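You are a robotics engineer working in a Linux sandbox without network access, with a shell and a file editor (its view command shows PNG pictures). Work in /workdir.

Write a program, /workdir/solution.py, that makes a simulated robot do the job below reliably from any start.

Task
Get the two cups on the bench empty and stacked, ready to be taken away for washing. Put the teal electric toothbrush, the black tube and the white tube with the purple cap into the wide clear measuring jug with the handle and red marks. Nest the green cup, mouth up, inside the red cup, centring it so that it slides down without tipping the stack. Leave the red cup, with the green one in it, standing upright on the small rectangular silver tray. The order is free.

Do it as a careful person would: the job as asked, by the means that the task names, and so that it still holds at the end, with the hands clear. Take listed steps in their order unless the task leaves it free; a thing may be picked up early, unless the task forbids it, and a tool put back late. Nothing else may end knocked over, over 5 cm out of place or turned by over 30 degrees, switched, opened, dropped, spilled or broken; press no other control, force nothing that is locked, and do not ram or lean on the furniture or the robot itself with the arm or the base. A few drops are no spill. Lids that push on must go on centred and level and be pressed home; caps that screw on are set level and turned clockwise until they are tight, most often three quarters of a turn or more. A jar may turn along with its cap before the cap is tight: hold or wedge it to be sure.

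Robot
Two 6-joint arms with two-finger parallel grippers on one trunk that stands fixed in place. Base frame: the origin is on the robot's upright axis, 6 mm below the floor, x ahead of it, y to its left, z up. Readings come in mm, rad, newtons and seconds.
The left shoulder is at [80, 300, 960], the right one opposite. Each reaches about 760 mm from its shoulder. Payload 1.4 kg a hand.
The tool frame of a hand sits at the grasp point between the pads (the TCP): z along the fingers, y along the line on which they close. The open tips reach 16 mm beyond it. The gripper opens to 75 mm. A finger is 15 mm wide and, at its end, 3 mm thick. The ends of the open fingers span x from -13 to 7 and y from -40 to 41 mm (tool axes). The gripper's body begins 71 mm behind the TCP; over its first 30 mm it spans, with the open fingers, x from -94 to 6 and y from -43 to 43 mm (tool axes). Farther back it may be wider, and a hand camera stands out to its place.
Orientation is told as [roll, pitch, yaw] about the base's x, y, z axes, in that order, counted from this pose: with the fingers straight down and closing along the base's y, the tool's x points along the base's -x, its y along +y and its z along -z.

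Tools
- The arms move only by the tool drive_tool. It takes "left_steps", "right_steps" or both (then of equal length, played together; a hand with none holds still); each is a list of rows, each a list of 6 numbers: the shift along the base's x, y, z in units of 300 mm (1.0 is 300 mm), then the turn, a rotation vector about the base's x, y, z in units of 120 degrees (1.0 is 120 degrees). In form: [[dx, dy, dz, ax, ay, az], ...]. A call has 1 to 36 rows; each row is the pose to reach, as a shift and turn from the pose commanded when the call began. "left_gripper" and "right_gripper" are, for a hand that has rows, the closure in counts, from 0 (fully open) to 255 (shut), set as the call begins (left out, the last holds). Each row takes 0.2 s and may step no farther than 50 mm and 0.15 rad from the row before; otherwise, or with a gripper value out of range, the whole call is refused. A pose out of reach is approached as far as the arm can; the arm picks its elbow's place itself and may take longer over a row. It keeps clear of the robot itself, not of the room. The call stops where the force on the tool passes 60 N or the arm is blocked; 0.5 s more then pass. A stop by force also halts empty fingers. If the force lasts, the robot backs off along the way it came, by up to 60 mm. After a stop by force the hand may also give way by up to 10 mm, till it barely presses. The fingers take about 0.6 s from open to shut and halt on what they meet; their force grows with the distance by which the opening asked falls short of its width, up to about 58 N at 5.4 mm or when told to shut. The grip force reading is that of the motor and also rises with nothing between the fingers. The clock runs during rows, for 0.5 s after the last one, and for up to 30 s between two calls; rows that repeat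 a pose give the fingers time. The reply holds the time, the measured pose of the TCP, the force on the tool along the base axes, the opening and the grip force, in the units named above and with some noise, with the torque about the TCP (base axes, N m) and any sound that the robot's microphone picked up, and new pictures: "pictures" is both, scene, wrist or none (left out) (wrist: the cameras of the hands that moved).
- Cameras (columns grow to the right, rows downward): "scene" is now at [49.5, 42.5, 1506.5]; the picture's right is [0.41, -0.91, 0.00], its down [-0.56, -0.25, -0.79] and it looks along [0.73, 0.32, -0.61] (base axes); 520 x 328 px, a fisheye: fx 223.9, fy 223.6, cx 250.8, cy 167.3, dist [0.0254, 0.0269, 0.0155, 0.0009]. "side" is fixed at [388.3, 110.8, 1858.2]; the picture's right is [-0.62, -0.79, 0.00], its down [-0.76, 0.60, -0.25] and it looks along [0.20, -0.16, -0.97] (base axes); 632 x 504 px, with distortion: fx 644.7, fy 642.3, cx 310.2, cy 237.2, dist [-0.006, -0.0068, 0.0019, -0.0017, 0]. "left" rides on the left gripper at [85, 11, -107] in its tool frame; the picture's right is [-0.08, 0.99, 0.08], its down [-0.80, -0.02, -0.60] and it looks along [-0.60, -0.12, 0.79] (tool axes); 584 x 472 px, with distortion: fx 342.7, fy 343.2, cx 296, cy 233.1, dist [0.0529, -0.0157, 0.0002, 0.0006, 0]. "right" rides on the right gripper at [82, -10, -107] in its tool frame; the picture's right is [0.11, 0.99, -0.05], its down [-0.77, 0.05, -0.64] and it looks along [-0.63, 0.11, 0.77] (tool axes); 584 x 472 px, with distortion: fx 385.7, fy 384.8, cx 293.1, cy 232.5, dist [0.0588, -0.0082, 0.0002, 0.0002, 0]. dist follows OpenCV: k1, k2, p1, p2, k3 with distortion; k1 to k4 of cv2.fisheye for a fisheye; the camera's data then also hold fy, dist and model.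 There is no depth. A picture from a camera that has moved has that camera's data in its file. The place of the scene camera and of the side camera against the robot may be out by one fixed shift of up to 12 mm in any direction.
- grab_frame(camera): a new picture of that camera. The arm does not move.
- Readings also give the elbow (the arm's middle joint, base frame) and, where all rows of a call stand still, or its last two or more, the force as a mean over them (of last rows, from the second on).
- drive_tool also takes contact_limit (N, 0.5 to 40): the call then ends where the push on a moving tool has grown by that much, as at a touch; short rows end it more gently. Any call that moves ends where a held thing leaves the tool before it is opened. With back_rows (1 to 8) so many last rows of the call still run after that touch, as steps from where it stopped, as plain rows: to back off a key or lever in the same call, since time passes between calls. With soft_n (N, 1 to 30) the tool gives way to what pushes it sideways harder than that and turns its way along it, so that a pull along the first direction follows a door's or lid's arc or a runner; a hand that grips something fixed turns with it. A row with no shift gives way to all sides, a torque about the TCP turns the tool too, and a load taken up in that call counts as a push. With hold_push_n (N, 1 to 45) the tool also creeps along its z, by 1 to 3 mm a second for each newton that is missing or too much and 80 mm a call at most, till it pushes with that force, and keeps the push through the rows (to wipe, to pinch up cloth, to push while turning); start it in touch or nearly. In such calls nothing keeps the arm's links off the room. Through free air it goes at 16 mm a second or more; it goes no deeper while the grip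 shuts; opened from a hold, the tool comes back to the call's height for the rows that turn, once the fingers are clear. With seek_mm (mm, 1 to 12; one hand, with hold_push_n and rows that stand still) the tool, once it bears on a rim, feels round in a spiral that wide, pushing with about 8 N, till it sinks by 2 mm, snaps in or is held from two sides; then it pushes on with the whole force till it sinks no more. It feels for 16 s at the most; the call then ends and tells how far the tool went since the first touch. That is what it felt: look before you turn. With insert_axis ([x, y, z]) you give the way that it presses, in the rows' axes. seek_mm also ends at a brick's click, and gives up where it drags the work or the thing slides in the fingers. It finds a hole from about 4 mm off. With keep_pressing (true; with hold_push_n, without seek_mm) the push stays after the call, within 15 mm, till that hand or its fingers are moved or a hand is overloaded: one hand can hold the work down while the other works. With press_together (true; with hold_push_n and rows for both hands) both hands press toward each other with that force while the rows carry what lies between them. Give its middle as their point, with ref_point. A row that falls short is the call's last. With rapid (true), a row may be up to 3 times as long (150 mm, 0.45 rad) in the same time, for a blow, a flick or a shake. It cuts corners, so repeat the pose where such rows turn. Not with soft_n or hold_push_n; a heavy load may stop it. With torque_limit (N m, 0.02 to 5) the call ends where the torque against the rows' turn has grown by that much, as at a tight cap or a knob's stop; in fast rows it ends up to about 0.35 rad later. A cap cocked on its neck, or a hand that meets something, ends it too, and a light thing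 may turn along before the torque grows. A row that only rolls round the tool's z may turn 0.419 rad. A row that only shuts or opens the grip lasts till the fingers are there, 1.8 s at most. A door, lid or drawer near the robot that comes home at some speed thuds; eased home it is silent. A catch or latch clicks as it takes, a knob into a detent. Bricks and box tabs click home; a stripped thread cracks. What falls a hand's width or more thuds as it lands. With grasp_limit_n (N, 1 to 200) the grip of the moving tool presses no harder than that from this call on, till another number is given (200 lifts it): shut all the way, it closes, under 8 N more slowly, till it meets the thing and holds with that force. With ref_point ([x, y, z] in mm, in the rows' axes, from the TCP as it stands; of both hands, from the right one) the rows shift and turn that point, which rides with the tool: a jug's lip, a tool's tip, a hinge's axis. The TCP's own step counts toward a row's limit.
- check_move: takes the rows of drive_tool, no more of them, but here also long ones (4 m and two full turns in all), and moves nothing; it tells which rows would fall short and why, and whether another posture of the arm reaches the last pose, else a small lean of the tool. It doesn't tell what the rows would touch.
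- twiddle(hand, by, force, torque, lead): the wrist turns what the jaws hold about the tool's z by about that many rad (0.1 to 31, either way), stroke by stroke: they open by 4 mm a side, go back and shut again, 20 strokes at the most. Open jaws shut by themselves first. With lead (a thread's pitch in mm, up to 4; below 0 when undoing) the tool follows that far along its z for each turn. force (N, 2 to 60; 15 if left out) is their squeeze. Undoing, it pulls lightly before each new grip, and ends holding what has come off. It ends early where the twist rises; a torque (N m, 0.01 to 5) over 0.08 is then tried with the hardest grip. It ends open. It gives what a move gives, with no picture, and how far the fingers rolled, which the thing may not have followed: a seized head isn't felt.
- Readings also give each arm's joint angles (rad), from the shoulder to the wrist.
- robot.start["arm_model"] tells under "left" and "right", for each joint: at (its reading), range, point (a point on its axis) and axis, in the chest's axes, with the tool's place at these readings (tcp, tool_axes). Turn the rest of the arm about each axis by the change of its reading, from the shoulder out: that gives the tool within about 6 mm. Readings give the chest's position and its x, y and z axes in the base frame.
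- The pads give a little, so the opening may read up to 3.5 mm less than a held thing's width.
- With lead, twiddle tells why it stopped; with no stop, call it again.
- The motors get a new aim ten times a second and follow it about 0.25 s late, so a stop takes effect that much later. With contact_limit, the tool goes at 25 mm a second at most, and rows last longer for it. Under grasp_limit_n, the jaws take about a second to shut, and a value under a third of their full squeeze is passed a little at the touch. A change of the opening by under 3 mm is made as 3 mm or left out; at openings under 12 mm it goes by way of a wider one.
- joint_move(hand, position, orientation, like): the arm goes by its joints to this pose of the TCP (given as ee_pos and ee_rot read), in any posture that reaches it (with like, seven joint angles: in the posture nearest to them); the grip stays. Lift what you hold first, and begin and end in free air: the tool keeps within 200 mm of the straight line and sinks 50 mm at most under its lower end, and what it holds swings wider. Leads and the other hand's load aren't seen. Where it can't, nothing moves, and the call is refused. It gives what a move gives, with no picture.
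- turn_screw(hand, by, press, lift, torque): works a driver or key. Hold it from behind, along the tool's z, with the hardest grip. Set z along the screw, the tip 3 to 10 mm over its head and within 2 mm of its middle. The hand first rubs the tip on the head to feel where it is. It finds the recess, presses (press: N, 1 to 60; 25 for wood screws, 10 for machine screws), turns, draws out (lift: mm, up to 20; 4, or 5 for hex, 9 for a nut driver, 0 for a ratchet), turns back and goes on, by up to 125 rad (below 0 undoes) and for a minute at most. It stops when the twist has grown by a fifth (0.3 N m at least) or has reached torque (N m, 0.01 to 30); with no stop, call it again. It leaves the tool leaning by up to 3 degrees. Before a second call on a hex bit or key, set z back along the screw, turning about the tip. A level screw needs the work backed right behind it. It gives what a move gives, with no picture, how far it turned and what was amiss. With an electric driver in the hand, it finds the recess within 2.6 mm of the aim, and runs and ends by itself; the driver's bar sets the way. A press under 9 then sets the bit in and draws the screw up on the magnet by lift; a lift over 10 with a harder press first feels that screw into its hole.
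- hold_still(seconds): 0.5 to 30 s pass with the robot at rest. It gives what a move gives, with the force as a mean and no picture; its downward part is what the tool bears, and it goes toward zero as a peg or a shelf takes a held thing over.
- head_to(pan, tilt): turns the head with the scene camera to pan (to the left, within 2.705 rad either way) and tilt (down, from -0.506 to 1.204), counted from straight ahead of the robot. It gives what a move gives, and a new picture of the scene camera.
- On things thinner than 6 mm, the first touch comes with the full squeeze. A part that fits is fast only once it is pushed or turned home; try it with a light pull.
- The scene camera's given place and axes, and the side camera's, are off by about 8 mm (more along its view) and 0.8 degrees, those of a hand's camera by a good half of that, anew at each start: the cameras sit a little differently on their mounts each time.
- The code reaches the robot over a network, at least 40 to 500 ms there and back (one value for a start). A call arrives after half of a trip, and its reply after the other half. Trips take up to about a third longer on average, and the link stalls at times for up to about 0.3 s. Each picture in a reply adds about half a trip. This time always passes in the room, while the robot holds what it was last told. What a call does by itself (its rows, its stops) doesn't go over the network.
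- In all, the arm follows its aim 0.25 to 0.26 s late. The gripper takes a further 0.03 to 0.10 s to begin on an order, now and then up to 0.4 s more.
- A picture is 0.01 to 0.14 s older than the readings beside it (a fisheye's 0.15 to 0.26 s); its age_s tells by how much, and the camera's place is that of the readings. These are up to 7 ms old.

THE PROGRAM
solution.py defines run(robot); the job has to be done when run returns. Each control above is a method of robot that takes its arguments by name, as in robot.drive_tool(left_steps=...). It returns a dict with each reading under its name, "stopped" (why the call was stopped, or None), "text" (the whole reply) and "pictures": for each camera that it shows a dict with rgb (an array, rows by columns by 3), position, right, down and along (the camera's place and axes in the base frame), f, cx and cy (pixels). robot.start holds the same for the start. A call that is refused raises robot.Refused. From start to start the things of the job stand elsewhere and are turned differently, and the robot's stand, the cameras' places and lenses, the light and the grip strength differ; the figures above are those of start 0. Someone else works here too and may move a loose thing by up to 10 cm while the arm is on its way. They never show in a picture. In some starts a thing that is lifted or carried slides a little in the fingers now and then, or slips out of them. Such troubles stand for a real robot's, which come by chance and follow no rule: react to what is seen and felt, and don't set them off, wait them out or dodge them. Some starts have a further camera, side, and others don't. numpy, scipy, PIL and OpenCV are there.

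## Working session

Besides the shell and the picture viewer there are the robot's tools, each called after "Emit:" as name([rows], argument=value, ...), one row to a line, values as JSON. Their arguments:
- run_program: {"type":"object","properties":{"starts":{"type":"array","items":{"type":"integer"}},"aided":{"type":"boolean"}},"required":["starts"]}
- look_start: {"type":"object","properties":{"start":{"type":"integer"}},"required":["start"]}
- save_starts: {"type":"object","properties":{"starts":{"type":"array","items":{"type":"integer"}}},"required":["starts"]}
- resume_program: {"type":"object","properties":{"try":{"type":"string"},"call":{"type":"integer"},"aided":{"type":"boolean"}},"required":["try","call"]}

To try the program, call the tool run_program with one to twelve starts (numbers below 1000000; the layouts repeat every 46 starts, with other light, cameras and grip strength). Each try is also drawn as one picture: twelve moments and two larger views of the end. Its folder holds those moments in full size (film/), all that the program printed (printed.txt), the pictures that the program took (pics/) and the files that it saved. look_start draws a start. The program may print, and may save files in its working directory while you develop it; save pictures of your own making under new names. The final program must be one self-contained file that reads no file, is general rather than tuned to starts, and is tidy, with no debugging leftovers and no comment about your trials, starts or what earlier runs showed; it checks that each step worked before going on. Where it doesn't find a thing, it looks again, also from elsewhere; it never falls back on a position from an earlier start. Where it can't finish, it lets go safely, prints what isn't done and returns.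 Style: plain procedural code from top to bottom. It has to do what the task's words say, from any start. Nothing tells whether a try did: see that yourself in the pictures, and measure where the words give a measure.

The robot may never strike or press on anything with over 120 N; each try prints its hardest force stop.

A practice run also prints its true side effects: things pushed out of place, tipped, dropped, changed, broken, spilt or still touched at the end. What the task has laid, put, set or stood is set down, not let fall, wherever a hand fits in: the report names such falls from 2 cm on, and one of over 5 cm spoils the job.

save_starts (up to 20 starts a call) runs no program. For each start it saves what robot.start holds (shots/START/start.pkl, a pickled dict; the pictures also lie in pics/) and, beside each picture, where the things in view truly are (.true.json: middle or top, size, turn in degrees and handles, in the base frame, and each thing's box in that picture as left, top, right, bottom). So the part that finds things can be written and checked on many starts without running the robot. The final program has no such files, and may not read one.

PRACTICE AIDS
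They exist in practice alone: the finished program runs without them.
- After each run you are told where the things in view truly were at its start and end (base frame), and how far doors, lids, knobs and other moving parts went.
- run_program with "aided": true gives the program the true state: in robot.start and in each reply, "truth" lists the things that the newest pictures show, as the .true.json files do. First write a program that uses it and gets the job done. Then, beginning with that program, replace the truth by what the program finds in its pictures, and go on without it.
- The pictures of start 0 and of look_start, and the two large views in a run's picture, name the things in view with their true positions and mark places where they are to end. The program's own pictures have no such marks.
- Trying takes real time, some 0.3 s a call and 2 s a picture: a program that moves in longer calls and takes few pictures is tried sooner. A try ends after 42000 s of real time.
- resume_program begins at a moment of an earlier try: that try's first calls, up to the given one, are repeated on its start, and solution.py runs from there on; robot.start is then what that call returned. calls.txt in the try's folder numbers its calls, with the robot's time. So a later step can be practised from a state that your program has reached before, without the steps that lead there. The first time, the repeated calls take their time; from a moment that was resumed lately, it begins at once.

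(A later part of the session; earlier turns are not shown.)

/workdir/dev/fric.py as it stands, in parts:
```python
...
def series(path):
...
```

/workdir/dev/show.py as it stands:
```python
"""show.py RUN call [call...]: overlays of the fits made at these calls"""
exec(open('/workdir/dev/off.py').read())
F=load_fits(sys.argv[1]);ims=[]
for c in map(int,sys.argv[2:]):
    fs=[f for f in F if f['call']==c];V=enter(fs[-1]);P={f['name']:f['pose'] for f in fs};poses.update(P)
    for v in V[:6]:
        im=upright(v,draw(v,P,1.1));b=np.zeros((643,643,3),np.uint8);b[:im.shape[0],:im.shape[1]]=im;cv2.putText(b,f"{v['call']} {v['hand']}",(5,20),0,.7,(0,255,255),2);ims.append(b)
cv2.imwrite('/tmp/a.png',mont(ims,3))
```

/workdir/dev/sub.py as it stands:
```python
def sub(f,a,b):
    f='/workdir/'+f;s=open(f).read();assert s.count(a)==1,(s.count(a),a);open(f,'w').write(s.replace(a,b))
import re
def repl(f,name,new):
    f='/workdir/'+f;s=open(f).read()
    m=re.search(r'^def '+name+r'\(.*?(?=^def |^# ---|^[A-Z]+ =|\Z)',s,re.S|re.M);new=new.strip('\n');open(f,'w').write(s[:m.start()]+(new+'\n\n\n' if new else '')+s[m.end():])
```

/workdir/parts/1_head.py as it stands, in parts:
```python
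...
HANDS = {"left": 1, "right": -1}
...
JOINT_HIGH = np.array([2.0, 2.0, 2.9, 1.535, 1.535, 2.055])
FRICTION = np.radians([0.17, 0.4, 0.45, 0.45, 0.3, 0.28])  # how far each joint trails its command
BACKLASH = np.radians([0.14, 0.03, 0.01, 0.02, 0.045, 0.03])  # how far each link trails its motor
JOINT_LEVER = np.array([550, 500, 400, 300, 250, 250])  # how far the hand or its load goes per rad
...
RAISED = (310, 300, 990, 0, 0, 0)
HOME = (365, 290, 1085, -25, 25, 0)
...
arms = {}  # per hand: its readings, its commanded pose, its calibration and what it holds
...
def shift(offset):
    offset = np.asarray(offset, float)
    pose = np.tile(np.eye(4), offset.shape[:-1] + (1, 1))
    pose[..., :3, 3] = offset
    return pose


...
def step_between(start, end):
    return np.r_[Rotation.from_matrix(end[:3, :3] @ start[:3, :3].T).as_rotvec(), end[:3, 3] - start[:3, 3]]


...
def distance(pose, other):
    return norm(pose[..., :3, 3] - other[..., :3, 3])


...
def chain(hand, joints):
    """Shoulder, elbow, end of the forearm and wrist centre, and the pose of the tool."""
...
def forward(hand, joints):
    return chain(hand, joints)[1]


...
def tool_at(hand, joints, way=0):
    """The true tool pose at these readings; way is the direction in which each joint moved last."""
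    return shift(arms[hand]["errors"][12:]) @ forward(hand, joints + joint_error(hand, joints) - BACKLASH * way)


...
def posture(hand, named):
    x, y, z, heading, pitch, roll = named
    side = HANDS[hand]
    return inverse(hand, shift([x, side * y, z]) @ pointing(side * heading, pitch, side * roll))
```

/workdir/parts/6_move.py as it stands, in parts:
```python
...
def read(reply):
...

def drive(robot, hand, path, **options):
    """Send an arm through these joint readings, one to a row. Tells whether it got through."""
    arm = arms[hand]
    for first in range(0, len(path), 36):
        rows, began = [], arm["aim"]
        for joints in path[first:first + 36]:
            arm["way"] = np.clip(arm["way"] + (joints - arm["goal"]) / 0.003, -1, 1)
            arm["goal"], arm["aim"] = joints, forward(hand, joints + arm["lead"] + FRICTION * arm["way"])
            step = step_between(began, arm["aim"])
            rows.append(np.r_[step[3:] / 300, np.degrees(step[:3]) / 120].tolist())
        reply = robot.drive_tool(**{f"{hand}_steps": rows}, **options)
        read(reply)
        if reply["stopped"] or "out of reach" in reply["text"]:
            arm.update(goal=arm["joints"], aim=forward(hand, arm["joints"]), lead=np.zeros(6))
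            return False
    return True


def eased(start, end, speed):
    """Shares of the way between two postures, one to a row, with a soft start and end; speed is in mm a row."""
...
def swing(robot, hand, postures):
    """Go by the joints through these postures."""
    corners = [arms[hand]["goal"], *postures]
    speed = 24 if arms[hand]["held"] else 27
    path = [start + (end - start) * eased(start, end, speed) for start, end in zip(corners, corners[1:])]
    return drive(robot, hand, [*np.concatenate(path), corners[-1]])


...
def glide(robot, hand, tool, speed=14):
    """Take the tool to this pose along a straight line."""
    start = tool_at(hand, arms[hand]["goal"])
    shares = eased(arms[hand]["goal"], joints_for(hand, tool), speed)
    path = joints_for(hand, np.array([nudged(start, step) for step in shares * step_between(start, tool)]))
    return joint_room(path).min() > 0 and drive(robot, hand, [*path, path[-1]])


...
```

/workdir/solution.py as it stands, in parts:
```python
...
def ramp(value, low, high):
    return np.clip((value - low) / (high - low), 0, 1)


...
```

View /tmp/a.png

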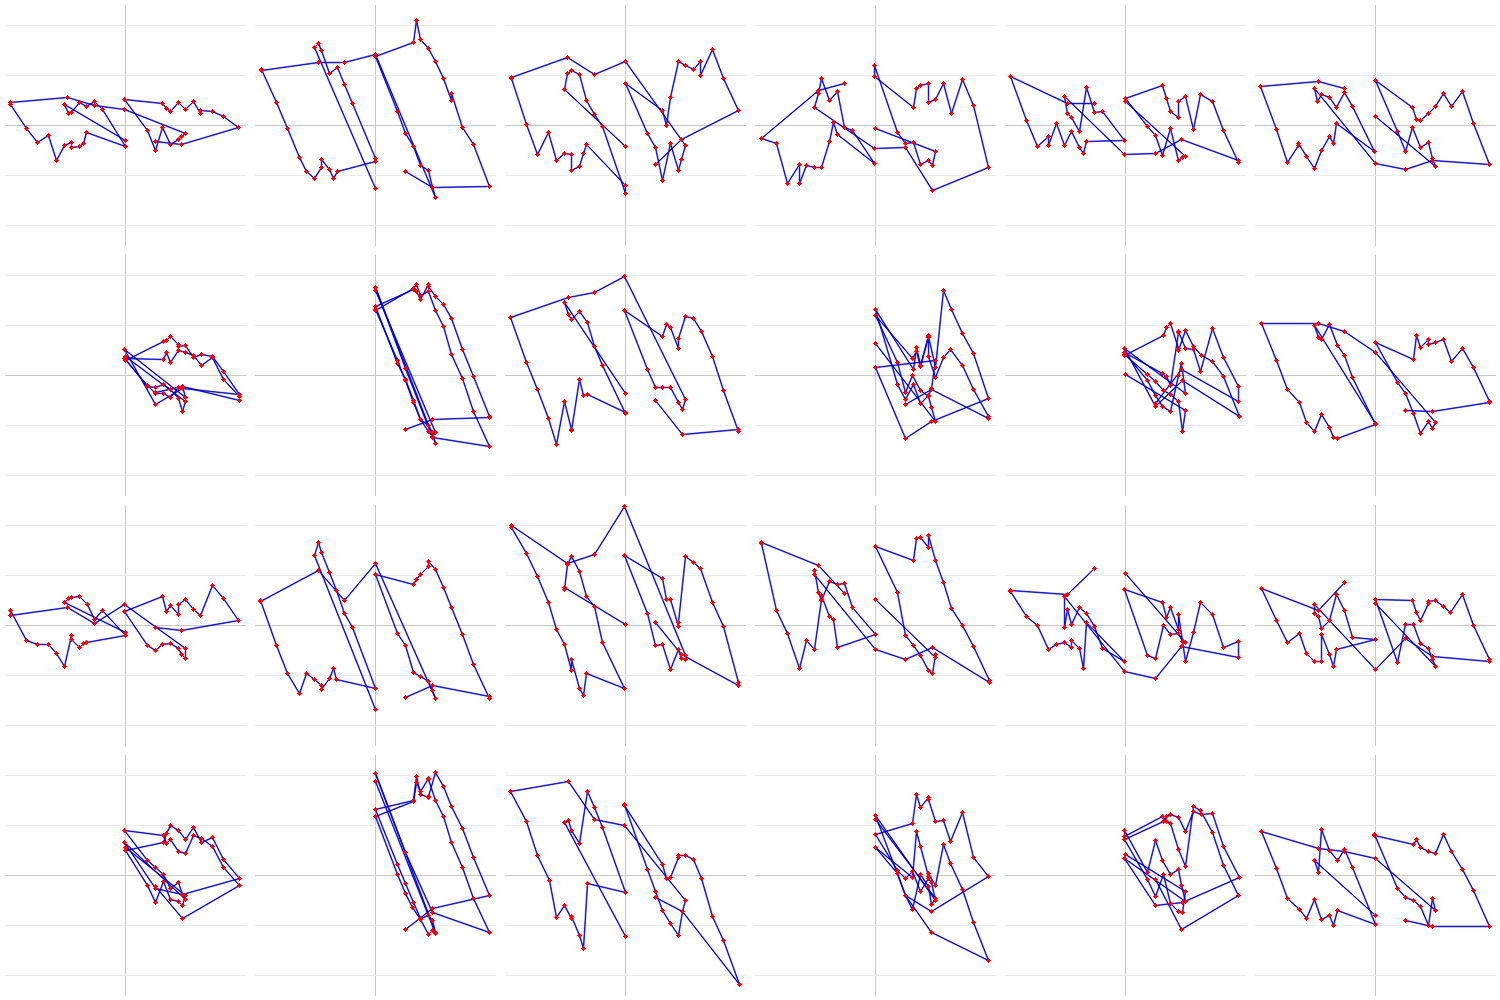

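```bash
cd /workdir && cat > /tmp/f.py <<'E'
import sys;sys.argv=['x']
__name__='x';exec(open('/workdir/dev/fric.py').read())
np.set_printoptions(precision=2)
D=[]
for p in ['007_start0','008_start0','009_start0','011_start1','011_start2']: D+=[{**d,'p':p} for d in series('runs/'+p)]
def lev(d):
    pts,t=chain(d['h'],d['q1']);out=np.array([np.cos(d['q1'][0]),np.sin(d['q1'][0]),0]);return (t[:3,3]-pts[:3])@out
for j in range(6):
    X=[];Y=[]
    for d in D:
        if d['held'] or abs(d['q1'][4])>1.3 or len(d['A'])<6 or len(d['A'])==37: continue
        k=max(len(d['A'])-9,0);m=np.degrees(d['A'][-1,j]-d['A'][k,j])
        if abs(m)<1.5: continue
        l=lev(d)[min(max(j-1,0),2)]/500;s=-np.sign(m)
        X.append([s,s*l,1,l] if j in(1,2,3) else [s,1]);Y.append(np.degrees(d['q1'][j]-d['A'][-1,j]))
    X=np.array(X);Y=np.array(Y);c=np.linalg.lstsq(X,Y,rcond=None)[0];print(j+1,len(Y),c,(Y-X@c).std().round(2),np.percentile(X[:,-1],[5,50,95]))
print('held')
for d in D:
    if d['held'] and d['p']=='009_start0' and len(d['A'])>8:
        k=max(len(d['A'])-9,0);m=np.degrees(d['A'][-1]-d['A'][k]);e=np.degrees(d['q1']-d['A'][-1])+np.sign(m)*[.2,.65,.55,.4,.35,.35];e[abs(m)<1.2]=np.nan
        print(d['i'],d['h'],e,lev(d).round(),e[1:4]/lev(d)*1000)
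E
python3 /tmp/f.py
```

```text
1 54 [ 0.22 -0.04] 0.13 [1. 1. 1.]
2 78 [ 0.21  0.49 -0.06  0.28] 0.23 [0.46 0.75 1.26]
3 89 [ 0.13  0.32 -0.02  0.03] 0.38 [0.41 0.67 0.91]
4 65 [ 0.34  1.01 -0.13 -0.06] 0.57 [-0.09  0.19  0.45]
5 70 [ 0.39 -0.05] 0.25 [1. 1. 1.]
6 76 [ 0.33 -0.05] 0.27 [1. 1. 1.]
held
63 right [  nan  0.44 -0.11  0.81   nan   nan] [475. 352. 100.] [ 0.92 -0.31  8.1 ]
66 right [-0.03  0.35  0.21  1.34 -0.19 -0.15] [547. 441. 195.] [0.64 0.48 6.86]
79 right [ nan 0.4  0.03 0.79  nan  nan] [585. 400. 149.] [0.68 0.08 5.31]
82 right [  nan   nan -0.71  1.77   nan   nan] [586. 397. 146.] [ nan -1.8 12.1]
103 right [ nan 0.65 0.68 0.93  nan  nan] [542. 447. 203.] [1.21 1.52 4.57]
107 right [-0.06  0.29  0.71  1.53 -0.07   nan] [590. 470. 219.] [0.48 1.51 7.01]
113 right [ 0.08  0.53  0.56  1.74  0.37 -0.14] [544. 445. 192.] [0.97 1.25 9.04]
119 right [ nan 0.31 0.27 1.81  nan  nan] [539. 402. 190.] [0.57 0.67 9.54]
147 right [nan nan 1.  1.5 nan nan] [652. 471. 222.] [ nan 2.13 6.74]
152 right [-0.04  0.98  0.1   2.15  0.05   nan] [598. 466. 222.] [1.64 0.22 9.71]
166 right [ nan  nan 0.52 1.86  nan  nan] [587. 453. 216.] [ nan 1.15 8.62]
189 left [ nan  nan 0.01 0.44  nan  nan] [613. 407. 154.] [ nan 0.01 2.83]
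194 left [ 0.01  0.14  0.79 -0.45  0.11 -0.06] [583. 405. 154.] [ 0.24  1.94 -2.91]
246 left [  nan   nan -0.57  1.09   nan   nan] [613. 403. 151.] [  nan -1.41  7.23]
250 left [ nan  nan 0.5  0.39  nan  nan] [585. 409. 158.] [ nan 1.23 2.5 ]
256 left [  nan  0.49 -0.48  0.74   nan -0.15] [576. 375. 125.] [ 0.85 -1.28  5.95]
264 left [ nan 0.63 0.74 0.15  nan  nan] [575. 376. 124.] [1.09 1.96 1.22]
290 left [ nan 1.24 0.29 1.71  nan  nan] [510. 393. 159.] [ 2.43  0.74 10.78]
```

```bash
cd /workdir && python3 - <<'E'
import sys;sys.path.insert(0,'dev')
from sub import *
sub('parts/1_head.py','''FRICTION = np.radians([0.17, 0.4, 0.45, 0.45, 0.3, 0.28])  # how far each joint trails its command
''','''# How far the command has to lead each joint against friction, going back and going forth; and against a load.
LEAD = np.radians([[-0.18, -0.8, -0.5, -0.3, -0.28, -0.28], [0.2, 0.5, 0.4, 0.38, 0.3, 0.3]])
LOAD_LEAD = np.radians([0, -0.45, -0.35, -1.1, 0, 0])
''')
repl('parts/6_move.py','drive','''
def drive(robot, hand, path, **options):
    """Send an arm through these joint readings, one to a row. Tells whether it got through."""
    arm = arms[hand]
    for first in range(0, len(path), 36):
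        rows, began = [], arm["aim"]
        for joints in path[first:first + 36]:
            arm["way"] = np.clip(arm["way"] + (joints - arm["goal"]) / 0.003, -1, 1)
            lead = ((1 - arm["way"]) * arm["lead"][0] + (1 + arm["way"]) * arm["lead"][1]) / 2
            arm["goal"], arm["aim"] = joints, forward(hand, joints + lead)
            step = step_between(began, arm["aim"])
            rows.append(np.r_[step[3:] / 300, np.degrees(step[:3]) / 120].tolist())
        reply = robot.drive_tool(**{f"{hand}_steps": rows}, **options)
        read(reply)
        if reply["stopped"] or "out of reach" in reply["text"]:
            arm.update(goal=arm["joints"], aim=forward(hand, arm["joints"]))
            return False
    return True
''')
repl('parts/6_move.py','settle','''
def settle(robot, hand, tolerance=1.2):
    """Correct the command until the soft joints have got to their goal."""
    arm = arms[hand]
    point = np.linalg.inv(arm["hold"]) if arm["held"] else np.eye(4)
    for _ in range(5):
        if distance(forward(hand, arm["goal"]) @ point, forward(hand, arm["joints"]) @ point) < tolerance:
            break
        miss = np.clip(arm["goal"] - arm["joints"], -0.01, 0.01)
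        arm["lead"] = arm["lead"] + GAIN * miss * [ramp(-arm["way"], -2, 1), ramp(arm["way"], -2, 1)]
        arm["way"] = np.where(np.abs(miss) * JOINT_LEVER > DEAD, np.sign(miss), arm["way"] * RELAX)
        drive(robot, hand, [arm["goal"]] * ROWS)
''')
E
cat parts/*.py > solution.py && cat >> solution.py <<'E'

def run(robot):
    global GAIN, DEAD, RELAX, ROWS
    for hand in HANDS:
        arms[hand] = {"errors": np.zeros(15), "way": np.zeros(6), "lead": LEAD, "held": None}
    read(robot.start)
    for hand, arm in arms.items():
        arm.update(goal=arm["joints"], aim=forward(hand, arm["joints"]))
    for named in (RAISED, HOME):
        for hand in HANDS:
            swing(robot, hand, [posture(hand, named)])
    hand = "left"; arm = arms[hand]
    q = posture(hand, (540, 200, 1090, -15, 68, 0))
    swing(robot, hand, [q])
    T = tool_at(hand, q)
    E = []
    d0 = drive
    def d1(*a, **k):
        r = d0(*a, **k); E.append(distance(forward(hand, arm["goal"]), forward(hand, arm["joints"]))); return r
    globals()["drive"] = d1
    for GAIN, DEAD, RELAX, ROWS in [(0.8, 0.7, 1, 2), (0.6, 0.7, 0.5, 2), (0.6, 0.7, 0.5, 5), (0.4, 1.2, 0.7, 3)]:
        rng = np.random.default_rng(0); R = []
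        for k in range(10):
            E.clear()
            glide(robot, hand, shift(rng.uniform(-20, 20, 3)) @ T)
            settle(robot, hand, 0)
            R.append(E[:6])
        R = np.array(R)
        print(GAIN, DEAD, RELAX, ROWS, R.mean(0).round(1), R.max(0).round(1), np.minimum.accumulate(R, 1).mean(0).round(1), np.minimum.accumulate(R, 1).max(0).round(1))
E
```

```text
(no output)
```

Emit:
run_program(starts=[2,3], aided=true)

```text
start 2: the program ran to its end; ended at 431 s after 245 calls; force stops 0; side effects: none; picture: runs/012_start2/film.png
truly, at the start (base frame, mm): electric toothbrush middle [502.0, 14.0, 933.0], turned 98.0 degrees; measuring jug middle [581.0, -283.0, 897.0], turned -161.0 degrees; face wash tube middle [645.0, 17.0, 924.0], turned 77.0 degrees; hair gel tube middle [569.0, -102.0, 887.0], turned -32.0 degrees; rinse mug middle [502.0, 14.0, 867.0], turned 98.0 degrees; red cup middle [645.0, 17.0, 872.0], turned 77.0 degrees; jewellery tray middle [612.0, 220.0, 832.0], turned 159.0 degrees; gold bangle middle [544.0, 455.0, 829.0], turned 95.0 degrees; silver locket middle [537.0, 534.0, 830.0], turned 95.0 degrees; polish drawer middle [560.0, 453.0, 703.0], slid to 0.0 (shut 0.0, open 240.0); toothbrush button middle [519.0, 17.0, 924.0], slid to -0.0 (shut 0.0, open 3.0); hair roller middle [587.0, -490.0, 697.0], turned -80.0 degrees; toothbrush head middle [509.0, 16.0, 1029.0], turned to 0.0 degrees (shut 0.0, open 360.0); water beaker middle [752.0, 314.0, 890.0], turned 95.0 degrees; hair roller middle [583.0, -539.0, 697.0], turned -85.0 degrees; wide middle drawer middle [601.0, -47.0, 721.0], slid to 0.0 (shut 0.0, open 240.0)
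truly, at the end (base frame, mm): electric toothbrush middle [502.0, 14.0, 933.0], turned 98.0 degrees; measuring jug middle [581.0, -283.0, 897.0], turned -161.0 degrees; face wash tube middle [645.0, 17.0, 924.0], turned 77.0 degrees; hair gel tube middle [569.0, -102.0, 887.0], turned -32.0 degrees; rinse mug middle [502.0, 14.0, 867.0], turned 98.0 degrees; red cup middle [645.0, 17.0, 872.0], turned 77.0 degrees; jewellery tray middle [612.0, 220.0, 832.0], turned 159.0 degrees; toothbrush head middle [509.0, 16.0, 1029.0], turned to 0.0 degrees (shut 0.0, open 360.0); toothbrush button middle [519.0, 17.0, 924.0], slid to -0.0 (shut 0.0, open 3.0); water beaker middle [752.0, 314.0, 890.0], turned 95.0 degrees; hair dryer middle [836.0, 158.0, 860.0], turned -85.0 degrees; gold bangle middle [544.0, 455.0, 829.0], turned 95.0 degrees; hair dryer switch middle [850.0, 192.0, 872.0], turned to -0.0 degrees (shut 0.0, open 50.0); hot roller middle [880.0, 291.0, 854.0], turned 69.0 degrees; silver locket middle [537.0, 534.0, 830.0], turned 95.0 degrees; lipstick cap middle [741.0, -120.0, 876.0], turned -76.0 degrees
truly, parts that move: polish drawer slides from 0 (shut) to 240 (open) mm: 0 at the start, 0 to 0 on the way, 0 at the end; toothbrush button slides from 0 (shut) to 3 (open) mm: -0 at the start, -0 to -0 on the way, -0 at the end; toothbrush head turns from 0 (shut) to 360 (open) degrees: 0 at the start, 0 to 0 on the way, 0 at the end; wide middle drawer slides from 0 (shut) to 240 (open) mm: 0 at the start, 0 to 0 on the way, 0 at the end; roller drawer slides from 0 (shut) to 240 (open) mm: 46.4 at the start, 46.4 to 46.4 on the way, 46.4 at the end; hair dryer switch turns from 0 (shut) to 50 (open) degrees: -0 at the start, -0 to -0 on the way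, -0 at the end
0.8 0.7 1 2 [1.8 1.3 1.3 1.6 1.2 1.2] [3.2 2.4 2.9 4.3 3.6 2.8] [1.8 1.2 1.  0.8 0.6 0.6] [3.2 2.  1.7 1.7 1.4 1.3]
0.6 0.7 0.5 2 [2.3 1.4 1.3 1.1 1.2 1.3] [4.3 4.2 3.9 2.2 4.6 3. ] [2.3 1.2 0.8 0.6 0.6 0.5] [4.3 2.5 2.5 1.2 1.  0.9]
0.6 0.7 0.5 5 [1.4 1.3 0.7 1.1 1.2 1.6] [2.7 2.  1.  2.1 3.  4.3] [1.4 1.1 0.6 0.6 0.6 0.6] [2.7 2.  0.8 0.8 0.7 0.7]
0.4 1.2 0.7 3 [1.5 1.3 1.5 1.1 1.  1.1] [2.5 3.  4.3 1.5 1.5 2.2] [1.5 1.1 1.  0.8 0.7 0.7] [2.5 2.5 2.  1.5 1.5 1.5]

start 3: the program ran to its end; ended at 404 s after 245 calls; force stops 0; side effects: none; picture: runs/012_start3/film.png
truly, at the start (base frame, mm): electric toothbrush middle [519.0, 109.0, 928.0], turned 107.0 degrees; measuring jug middle [621.0, -77.0, 892.0], turned -89.0 degrees; face wash tube middle [631.0, 113.0, 919.0], turned 103.0 degrees; hair gel tube middle [508.0, 10.0, 882.0], turned -40.0 degrees; rinse mug middle [519.0, 109.0, 862.0], turned 107.0 degrees; red cup middle [631.0, 113.0, 867.0], turned 103.0 degrees; jewellery tray middle [627.0, 266.0, 827.0], turned 84.0 degrees; gold bangle middle [537.0, 505.0, 824.0], turned 97.0 degrees; toothbrush head middle [526.0, 112.0, 1024.0], turned to 0.0 degrees (shut 0.0, open 360.0); polish drawer middle [553.0, 504.0, 698.0], slid to 0.0 (shut 0.0, open 240.0); silver locket middle [528.0, 584.0, 825.0], turned 97.0 degrees; water beaker middle [740.0, 452.0, 885.0], turned 97.0 degrees; roller drawer middle [672.0, -494.0, 698.0], slid to 0.0 (shut 0.0, open 240.0); lipstick cap middle [758.0, -151.0, 871.0], turned -34.0 degrees; lipstick middle [758.0, -151.0, 853.0], turned -34.0 degrees; lip pencil middle [510.0, 387.0, 515.0], turned -83.0 degrees
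truly, at the end (base frame, mm): electric toothbrush middle [519.0, 109.0, 928.0], turned 107.0 degrees; measuring jug middle [621.0, -77.0, 892.0], turned -89.0 degrees; face wash tube middle [631.0, 113.0, 919.0], turned 103.0 degrees; hair gel tube middle [508.0, 10.0, 882.0], turned -40.0 degrees; rinse mug middle [519.0, 109.0, 862.0], turned 107.0 degrees; red cup middle [631.0, 113.0, 867.0], turned 103.0 degrees; jewellery tray middle [627.0, 266.0, 827.0], turned 84.0 degrees; toothbrush head middle [526.0, 112.0, 1024.0], turned to 0.0 degrees (shut 0.0, open 360.0); hair dryer middle [839.0, 218.0, 855.0], turned -83.0 degrees; hair dryer switch middle [852.0, 253.0, 867.0], turned to -0.0 degrees (shut 0.0, open 50.0); water beaker middle [740.0, 452.0, 885.0], turned 97.0 degrees; hot roller middle [813.0, 363.0, 849.0], turned 54.0 degrees; gold bangle middle [537.0, 505.0, 824.0], turned 97.0 degrees; wax tin middle [778.0, -28.0, 852.0], turned -77.0 degrees; wide middle drawer middle [611.0, 5.0, 716.0], slid to 0.0 (shut 0.0, open 240.0)
truly, parts that move: toothbrush head turns from 0 (shut) to 360 (open) degrees: 0 at the start, 0 to 0 on the way, 0 at the end; polish drawer slides from 0 (shut) to 240 (open) mm: 0 at the start, 0 to 0 on the way, 0 at the end; roller drawer slides from 0 (shut) to 240 (open) mm: 0 at the start, 0 to 0 on the way, 0 at the end; wide middle drawer slides from 0 (shut) to 240 (open) mm: 0 at the start, 0 to 0 on the way, 0 at the end; hair dryer switch turns from 0 (shut) to 50 (open) degrees: -0 at the start, -0 to -0 on the way, -0 at the end
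0.8 0.7 1 2 [1.8 1.7 1.4 1.3 1.1 1.5] [2.8 4.1 3.1 2.3 2.3 2.8] [1.8 1.3 0.8 0.7 0.6 0.6] [2.8 2.8 1.3 1.3 1.1 1.1]
0.6 0.7 0.5 2 [1.4 0.9 1.3 1.1 1.  0.9] [2.5 1.9 4.8 1.8 1.6 2.2] [1.4 0.7 0.6 0.6 0.6 0.5] [2.5 1.3 1.3 1.3 1.3 1.1]
0.6 0.7 0.5 5 [1.5 1.  1.  1.  0.8 1.2] [2.9 1.7 1.9 2.  1.3 5. ] [1.5 1.  0.8 0.7 0.7 0.6] [2.9 1.7 1.1 1.1 1.  0.8]
0.4 1.2 0.7 3 [1.2 1.2 1.2 1.3 0.8 0.8] [2.9 2.1 2.5 3.1 1.5 1.2] [1.2 1.  0.9 0.9 0.7 0.6] [2.9 1.9 1.9 1.9 1.2 1.2]
```

```bash
cd /workdir && python3 -c "
import pickle,numpy as np
L=pickle.load(open('runs/009_start0/log.pkl','rb'))
print([(i,t['now']) for i,(n,kw,r) in enumerate(L) for t in r.get('truth') or [] if t['name']=='toothbrush head' and i>80])
print([(i,t['now']) for i,(n,kw,r) in enumerate(L) for t in r.get('truth') or [] if t['name']=='toothbrush button' and i>80])
"; python3 dev/show.py 009_start0 112 118
```

```text
[(81, 0.0), (82, 0.0), (83, 0.0), (84, 0.0), (85, 0.0), (86, 0.0), (87, 0.0), (88, 0.0), (89, 0.0), (90, 0.0), (91, 0.0), (92, 0.0), (93, 0.0), (94, 0.0), (95, 0.0), (96, 0.0), (97, 0.0), (98, 0.0), (99, 0.0), (100, 0.0), (101, 0.0), (102, 3.5), (103, 3.5), (104, 3.5), (105, 3.5), (106, 3.5), (107, 3.5), (108, 3.5), (109, 3.5), (110, 3.5), (111, 3.5), (112, 3.5), (113, 3.5), (114, 3.5), (115, 3.5), (116, 3.5), (117, 3.5), (118, 3.5), (119, 3.5), (120, 3.5), (121, 3.5), (122, 3.5), (123, 3.5), (124, 3.5), (125, 3.5), (126, 3.5), (127, -805.5), (128, -819.8), (129, -819.8), (130, -819.8), (131, -819.8), (132, -819.8), (133, -819.8), (134, -819.8), (135, -819.8), (136, -819.8), (137, -819.8), (138, -819.8), (139, -819.8), (140, -819.8), (141, -819.8), (142, -819.8), (143, -819.8), (144, -819.8), (145, -819.8), (146, -819.8), (147, -819.8), (148, -819.8), (149, -819.8), (150, -819.8), (151, -819.8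), (152, -819.8), (153, -819.8), (154, -819.8), (155, -819.8), (156, -819.8), (157, -819.8), (158, -819.8), (159, -819.8), (160, -819.8), (161, -819.8), (162, -819.8), (163, -819.8), (164, -819.8), (165, -819.8), (166, -819.8), (167, -819.8), (168, -819.8), (169, -819.8), (170, -819.8), (171, -819.8), (172, -819.8), (173, -819.8), (174, -819.8), (175, -819.8), (176, -819.8), (177, -819.8), (178, -819.8), (179, -819.8), (180, -819.8), (181, -819.8), (182, -819.8), (183, -819.8), (184, -819.8), (185, -819.8), (186, -819.8), (187, -819.8), (188, -819.8), (189, -819.8), (190, -819.8), (191, -819.8), (192, -819.8), (193, -819.8), (194, -819.8), (195, -819.8), (196, -819.8), (197, -819.8), (198, -819.8), (199, -819.8), (200, -819.8), (201, -819.8), (202, -819.8), (203, -819.8), (204, -819.8), (205, -819.8), (206, -819.8), (207, -819.8), (208, -819.8), (209, -819.8), (210, -819.8), (211, -819.8), (212, -819.8), (213, -819.8), (214, -819.8), (215, -819.8), (216, -819.8), (217, -819.8), (218, -819.8), (219, -819.8), (220, -819.8), (221, -819.8), (222, -819.8), (223, -819.8), (224, -819.8), (225, -819.8), (226, -819.8), (227, -819.8), (228, -819.8), (229, -819.8), (230, -819.8), (231, -819.8), (232, -819.8), (233, -819.8), (234, -819.8), (235, -819.8), (236, -819.8), (237, -819.8), (238, -819.8), (239, -819.8), (240, -819.8), (241, -819.8), (242, -819.8), (243, -819.8), (244, -819.8), (245, -819.8), (246, -819.8), (247, -819.8), (248, -819.8), (249, -819.8), (250, -819.8), (251, -819.8), (252, -819.8), (253, -819.8), (254, -819.8), (255, -819.8), (256, -819.8), (257, -819.8), (258, -819.8), (259, -819.8), (260, -819.8), (261, -819.8), (262, -819.8), (263, -819.8), (264, -819.8), (265, -819.8), (266, -819.8), (267, -819.8), (268, -819.8), (269, -819.8), (270, -819.8), (271, -819.8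), (272, -819.8), (273, -819.8), (274, -819.8), (275, -819.8), (276, -819.8), (277, -819.8), (278, -819.8), (279, -819.8), (280, -819.8), (281, -819.8), (282, -819.8), (283, -819.8), (284, -819.8), (285, -819.8), (286, -819.8), (287, -819.8), (288, -819.8), (289, -819.8), (290, -819.8), (291, -819.8), (292, -819.8)]
[(108, -0.0), (109, -0.0), (110, -0.0), (117, -0.0), (118, -0.0), (119, -0.0), (120, -0.0), (121, -0.0), (122, -0.0), (123, -0.0), (124, -0.0), (182, -0.0), (183, -0.0), (184, -0.0), (185, -0.0), (186, -0.0), (187, -0.0), (188, -0.0), (189, -0.0), (190, -0.0), (191, -0.0), (192, -0.0), (193, -0.0), (194, -0.0), (195, -0.0), (196, -0.0), (197, -0.0), (233, -0.0), (234, -0.0), (235, -0.0), (236, -0.0), (237, -0.0), (238, -0.0), (239, -0.0), (240, -0.0), (241, -0.0), (242, -0.0), (243, -0.0), (244, -0.0), (245, -0.0), (246, -0.0), (247, -0.0), (248, -0.0), (249, -0.0), (250, -0.0)]
/workdir/runs/009_start0 293 293 46
```

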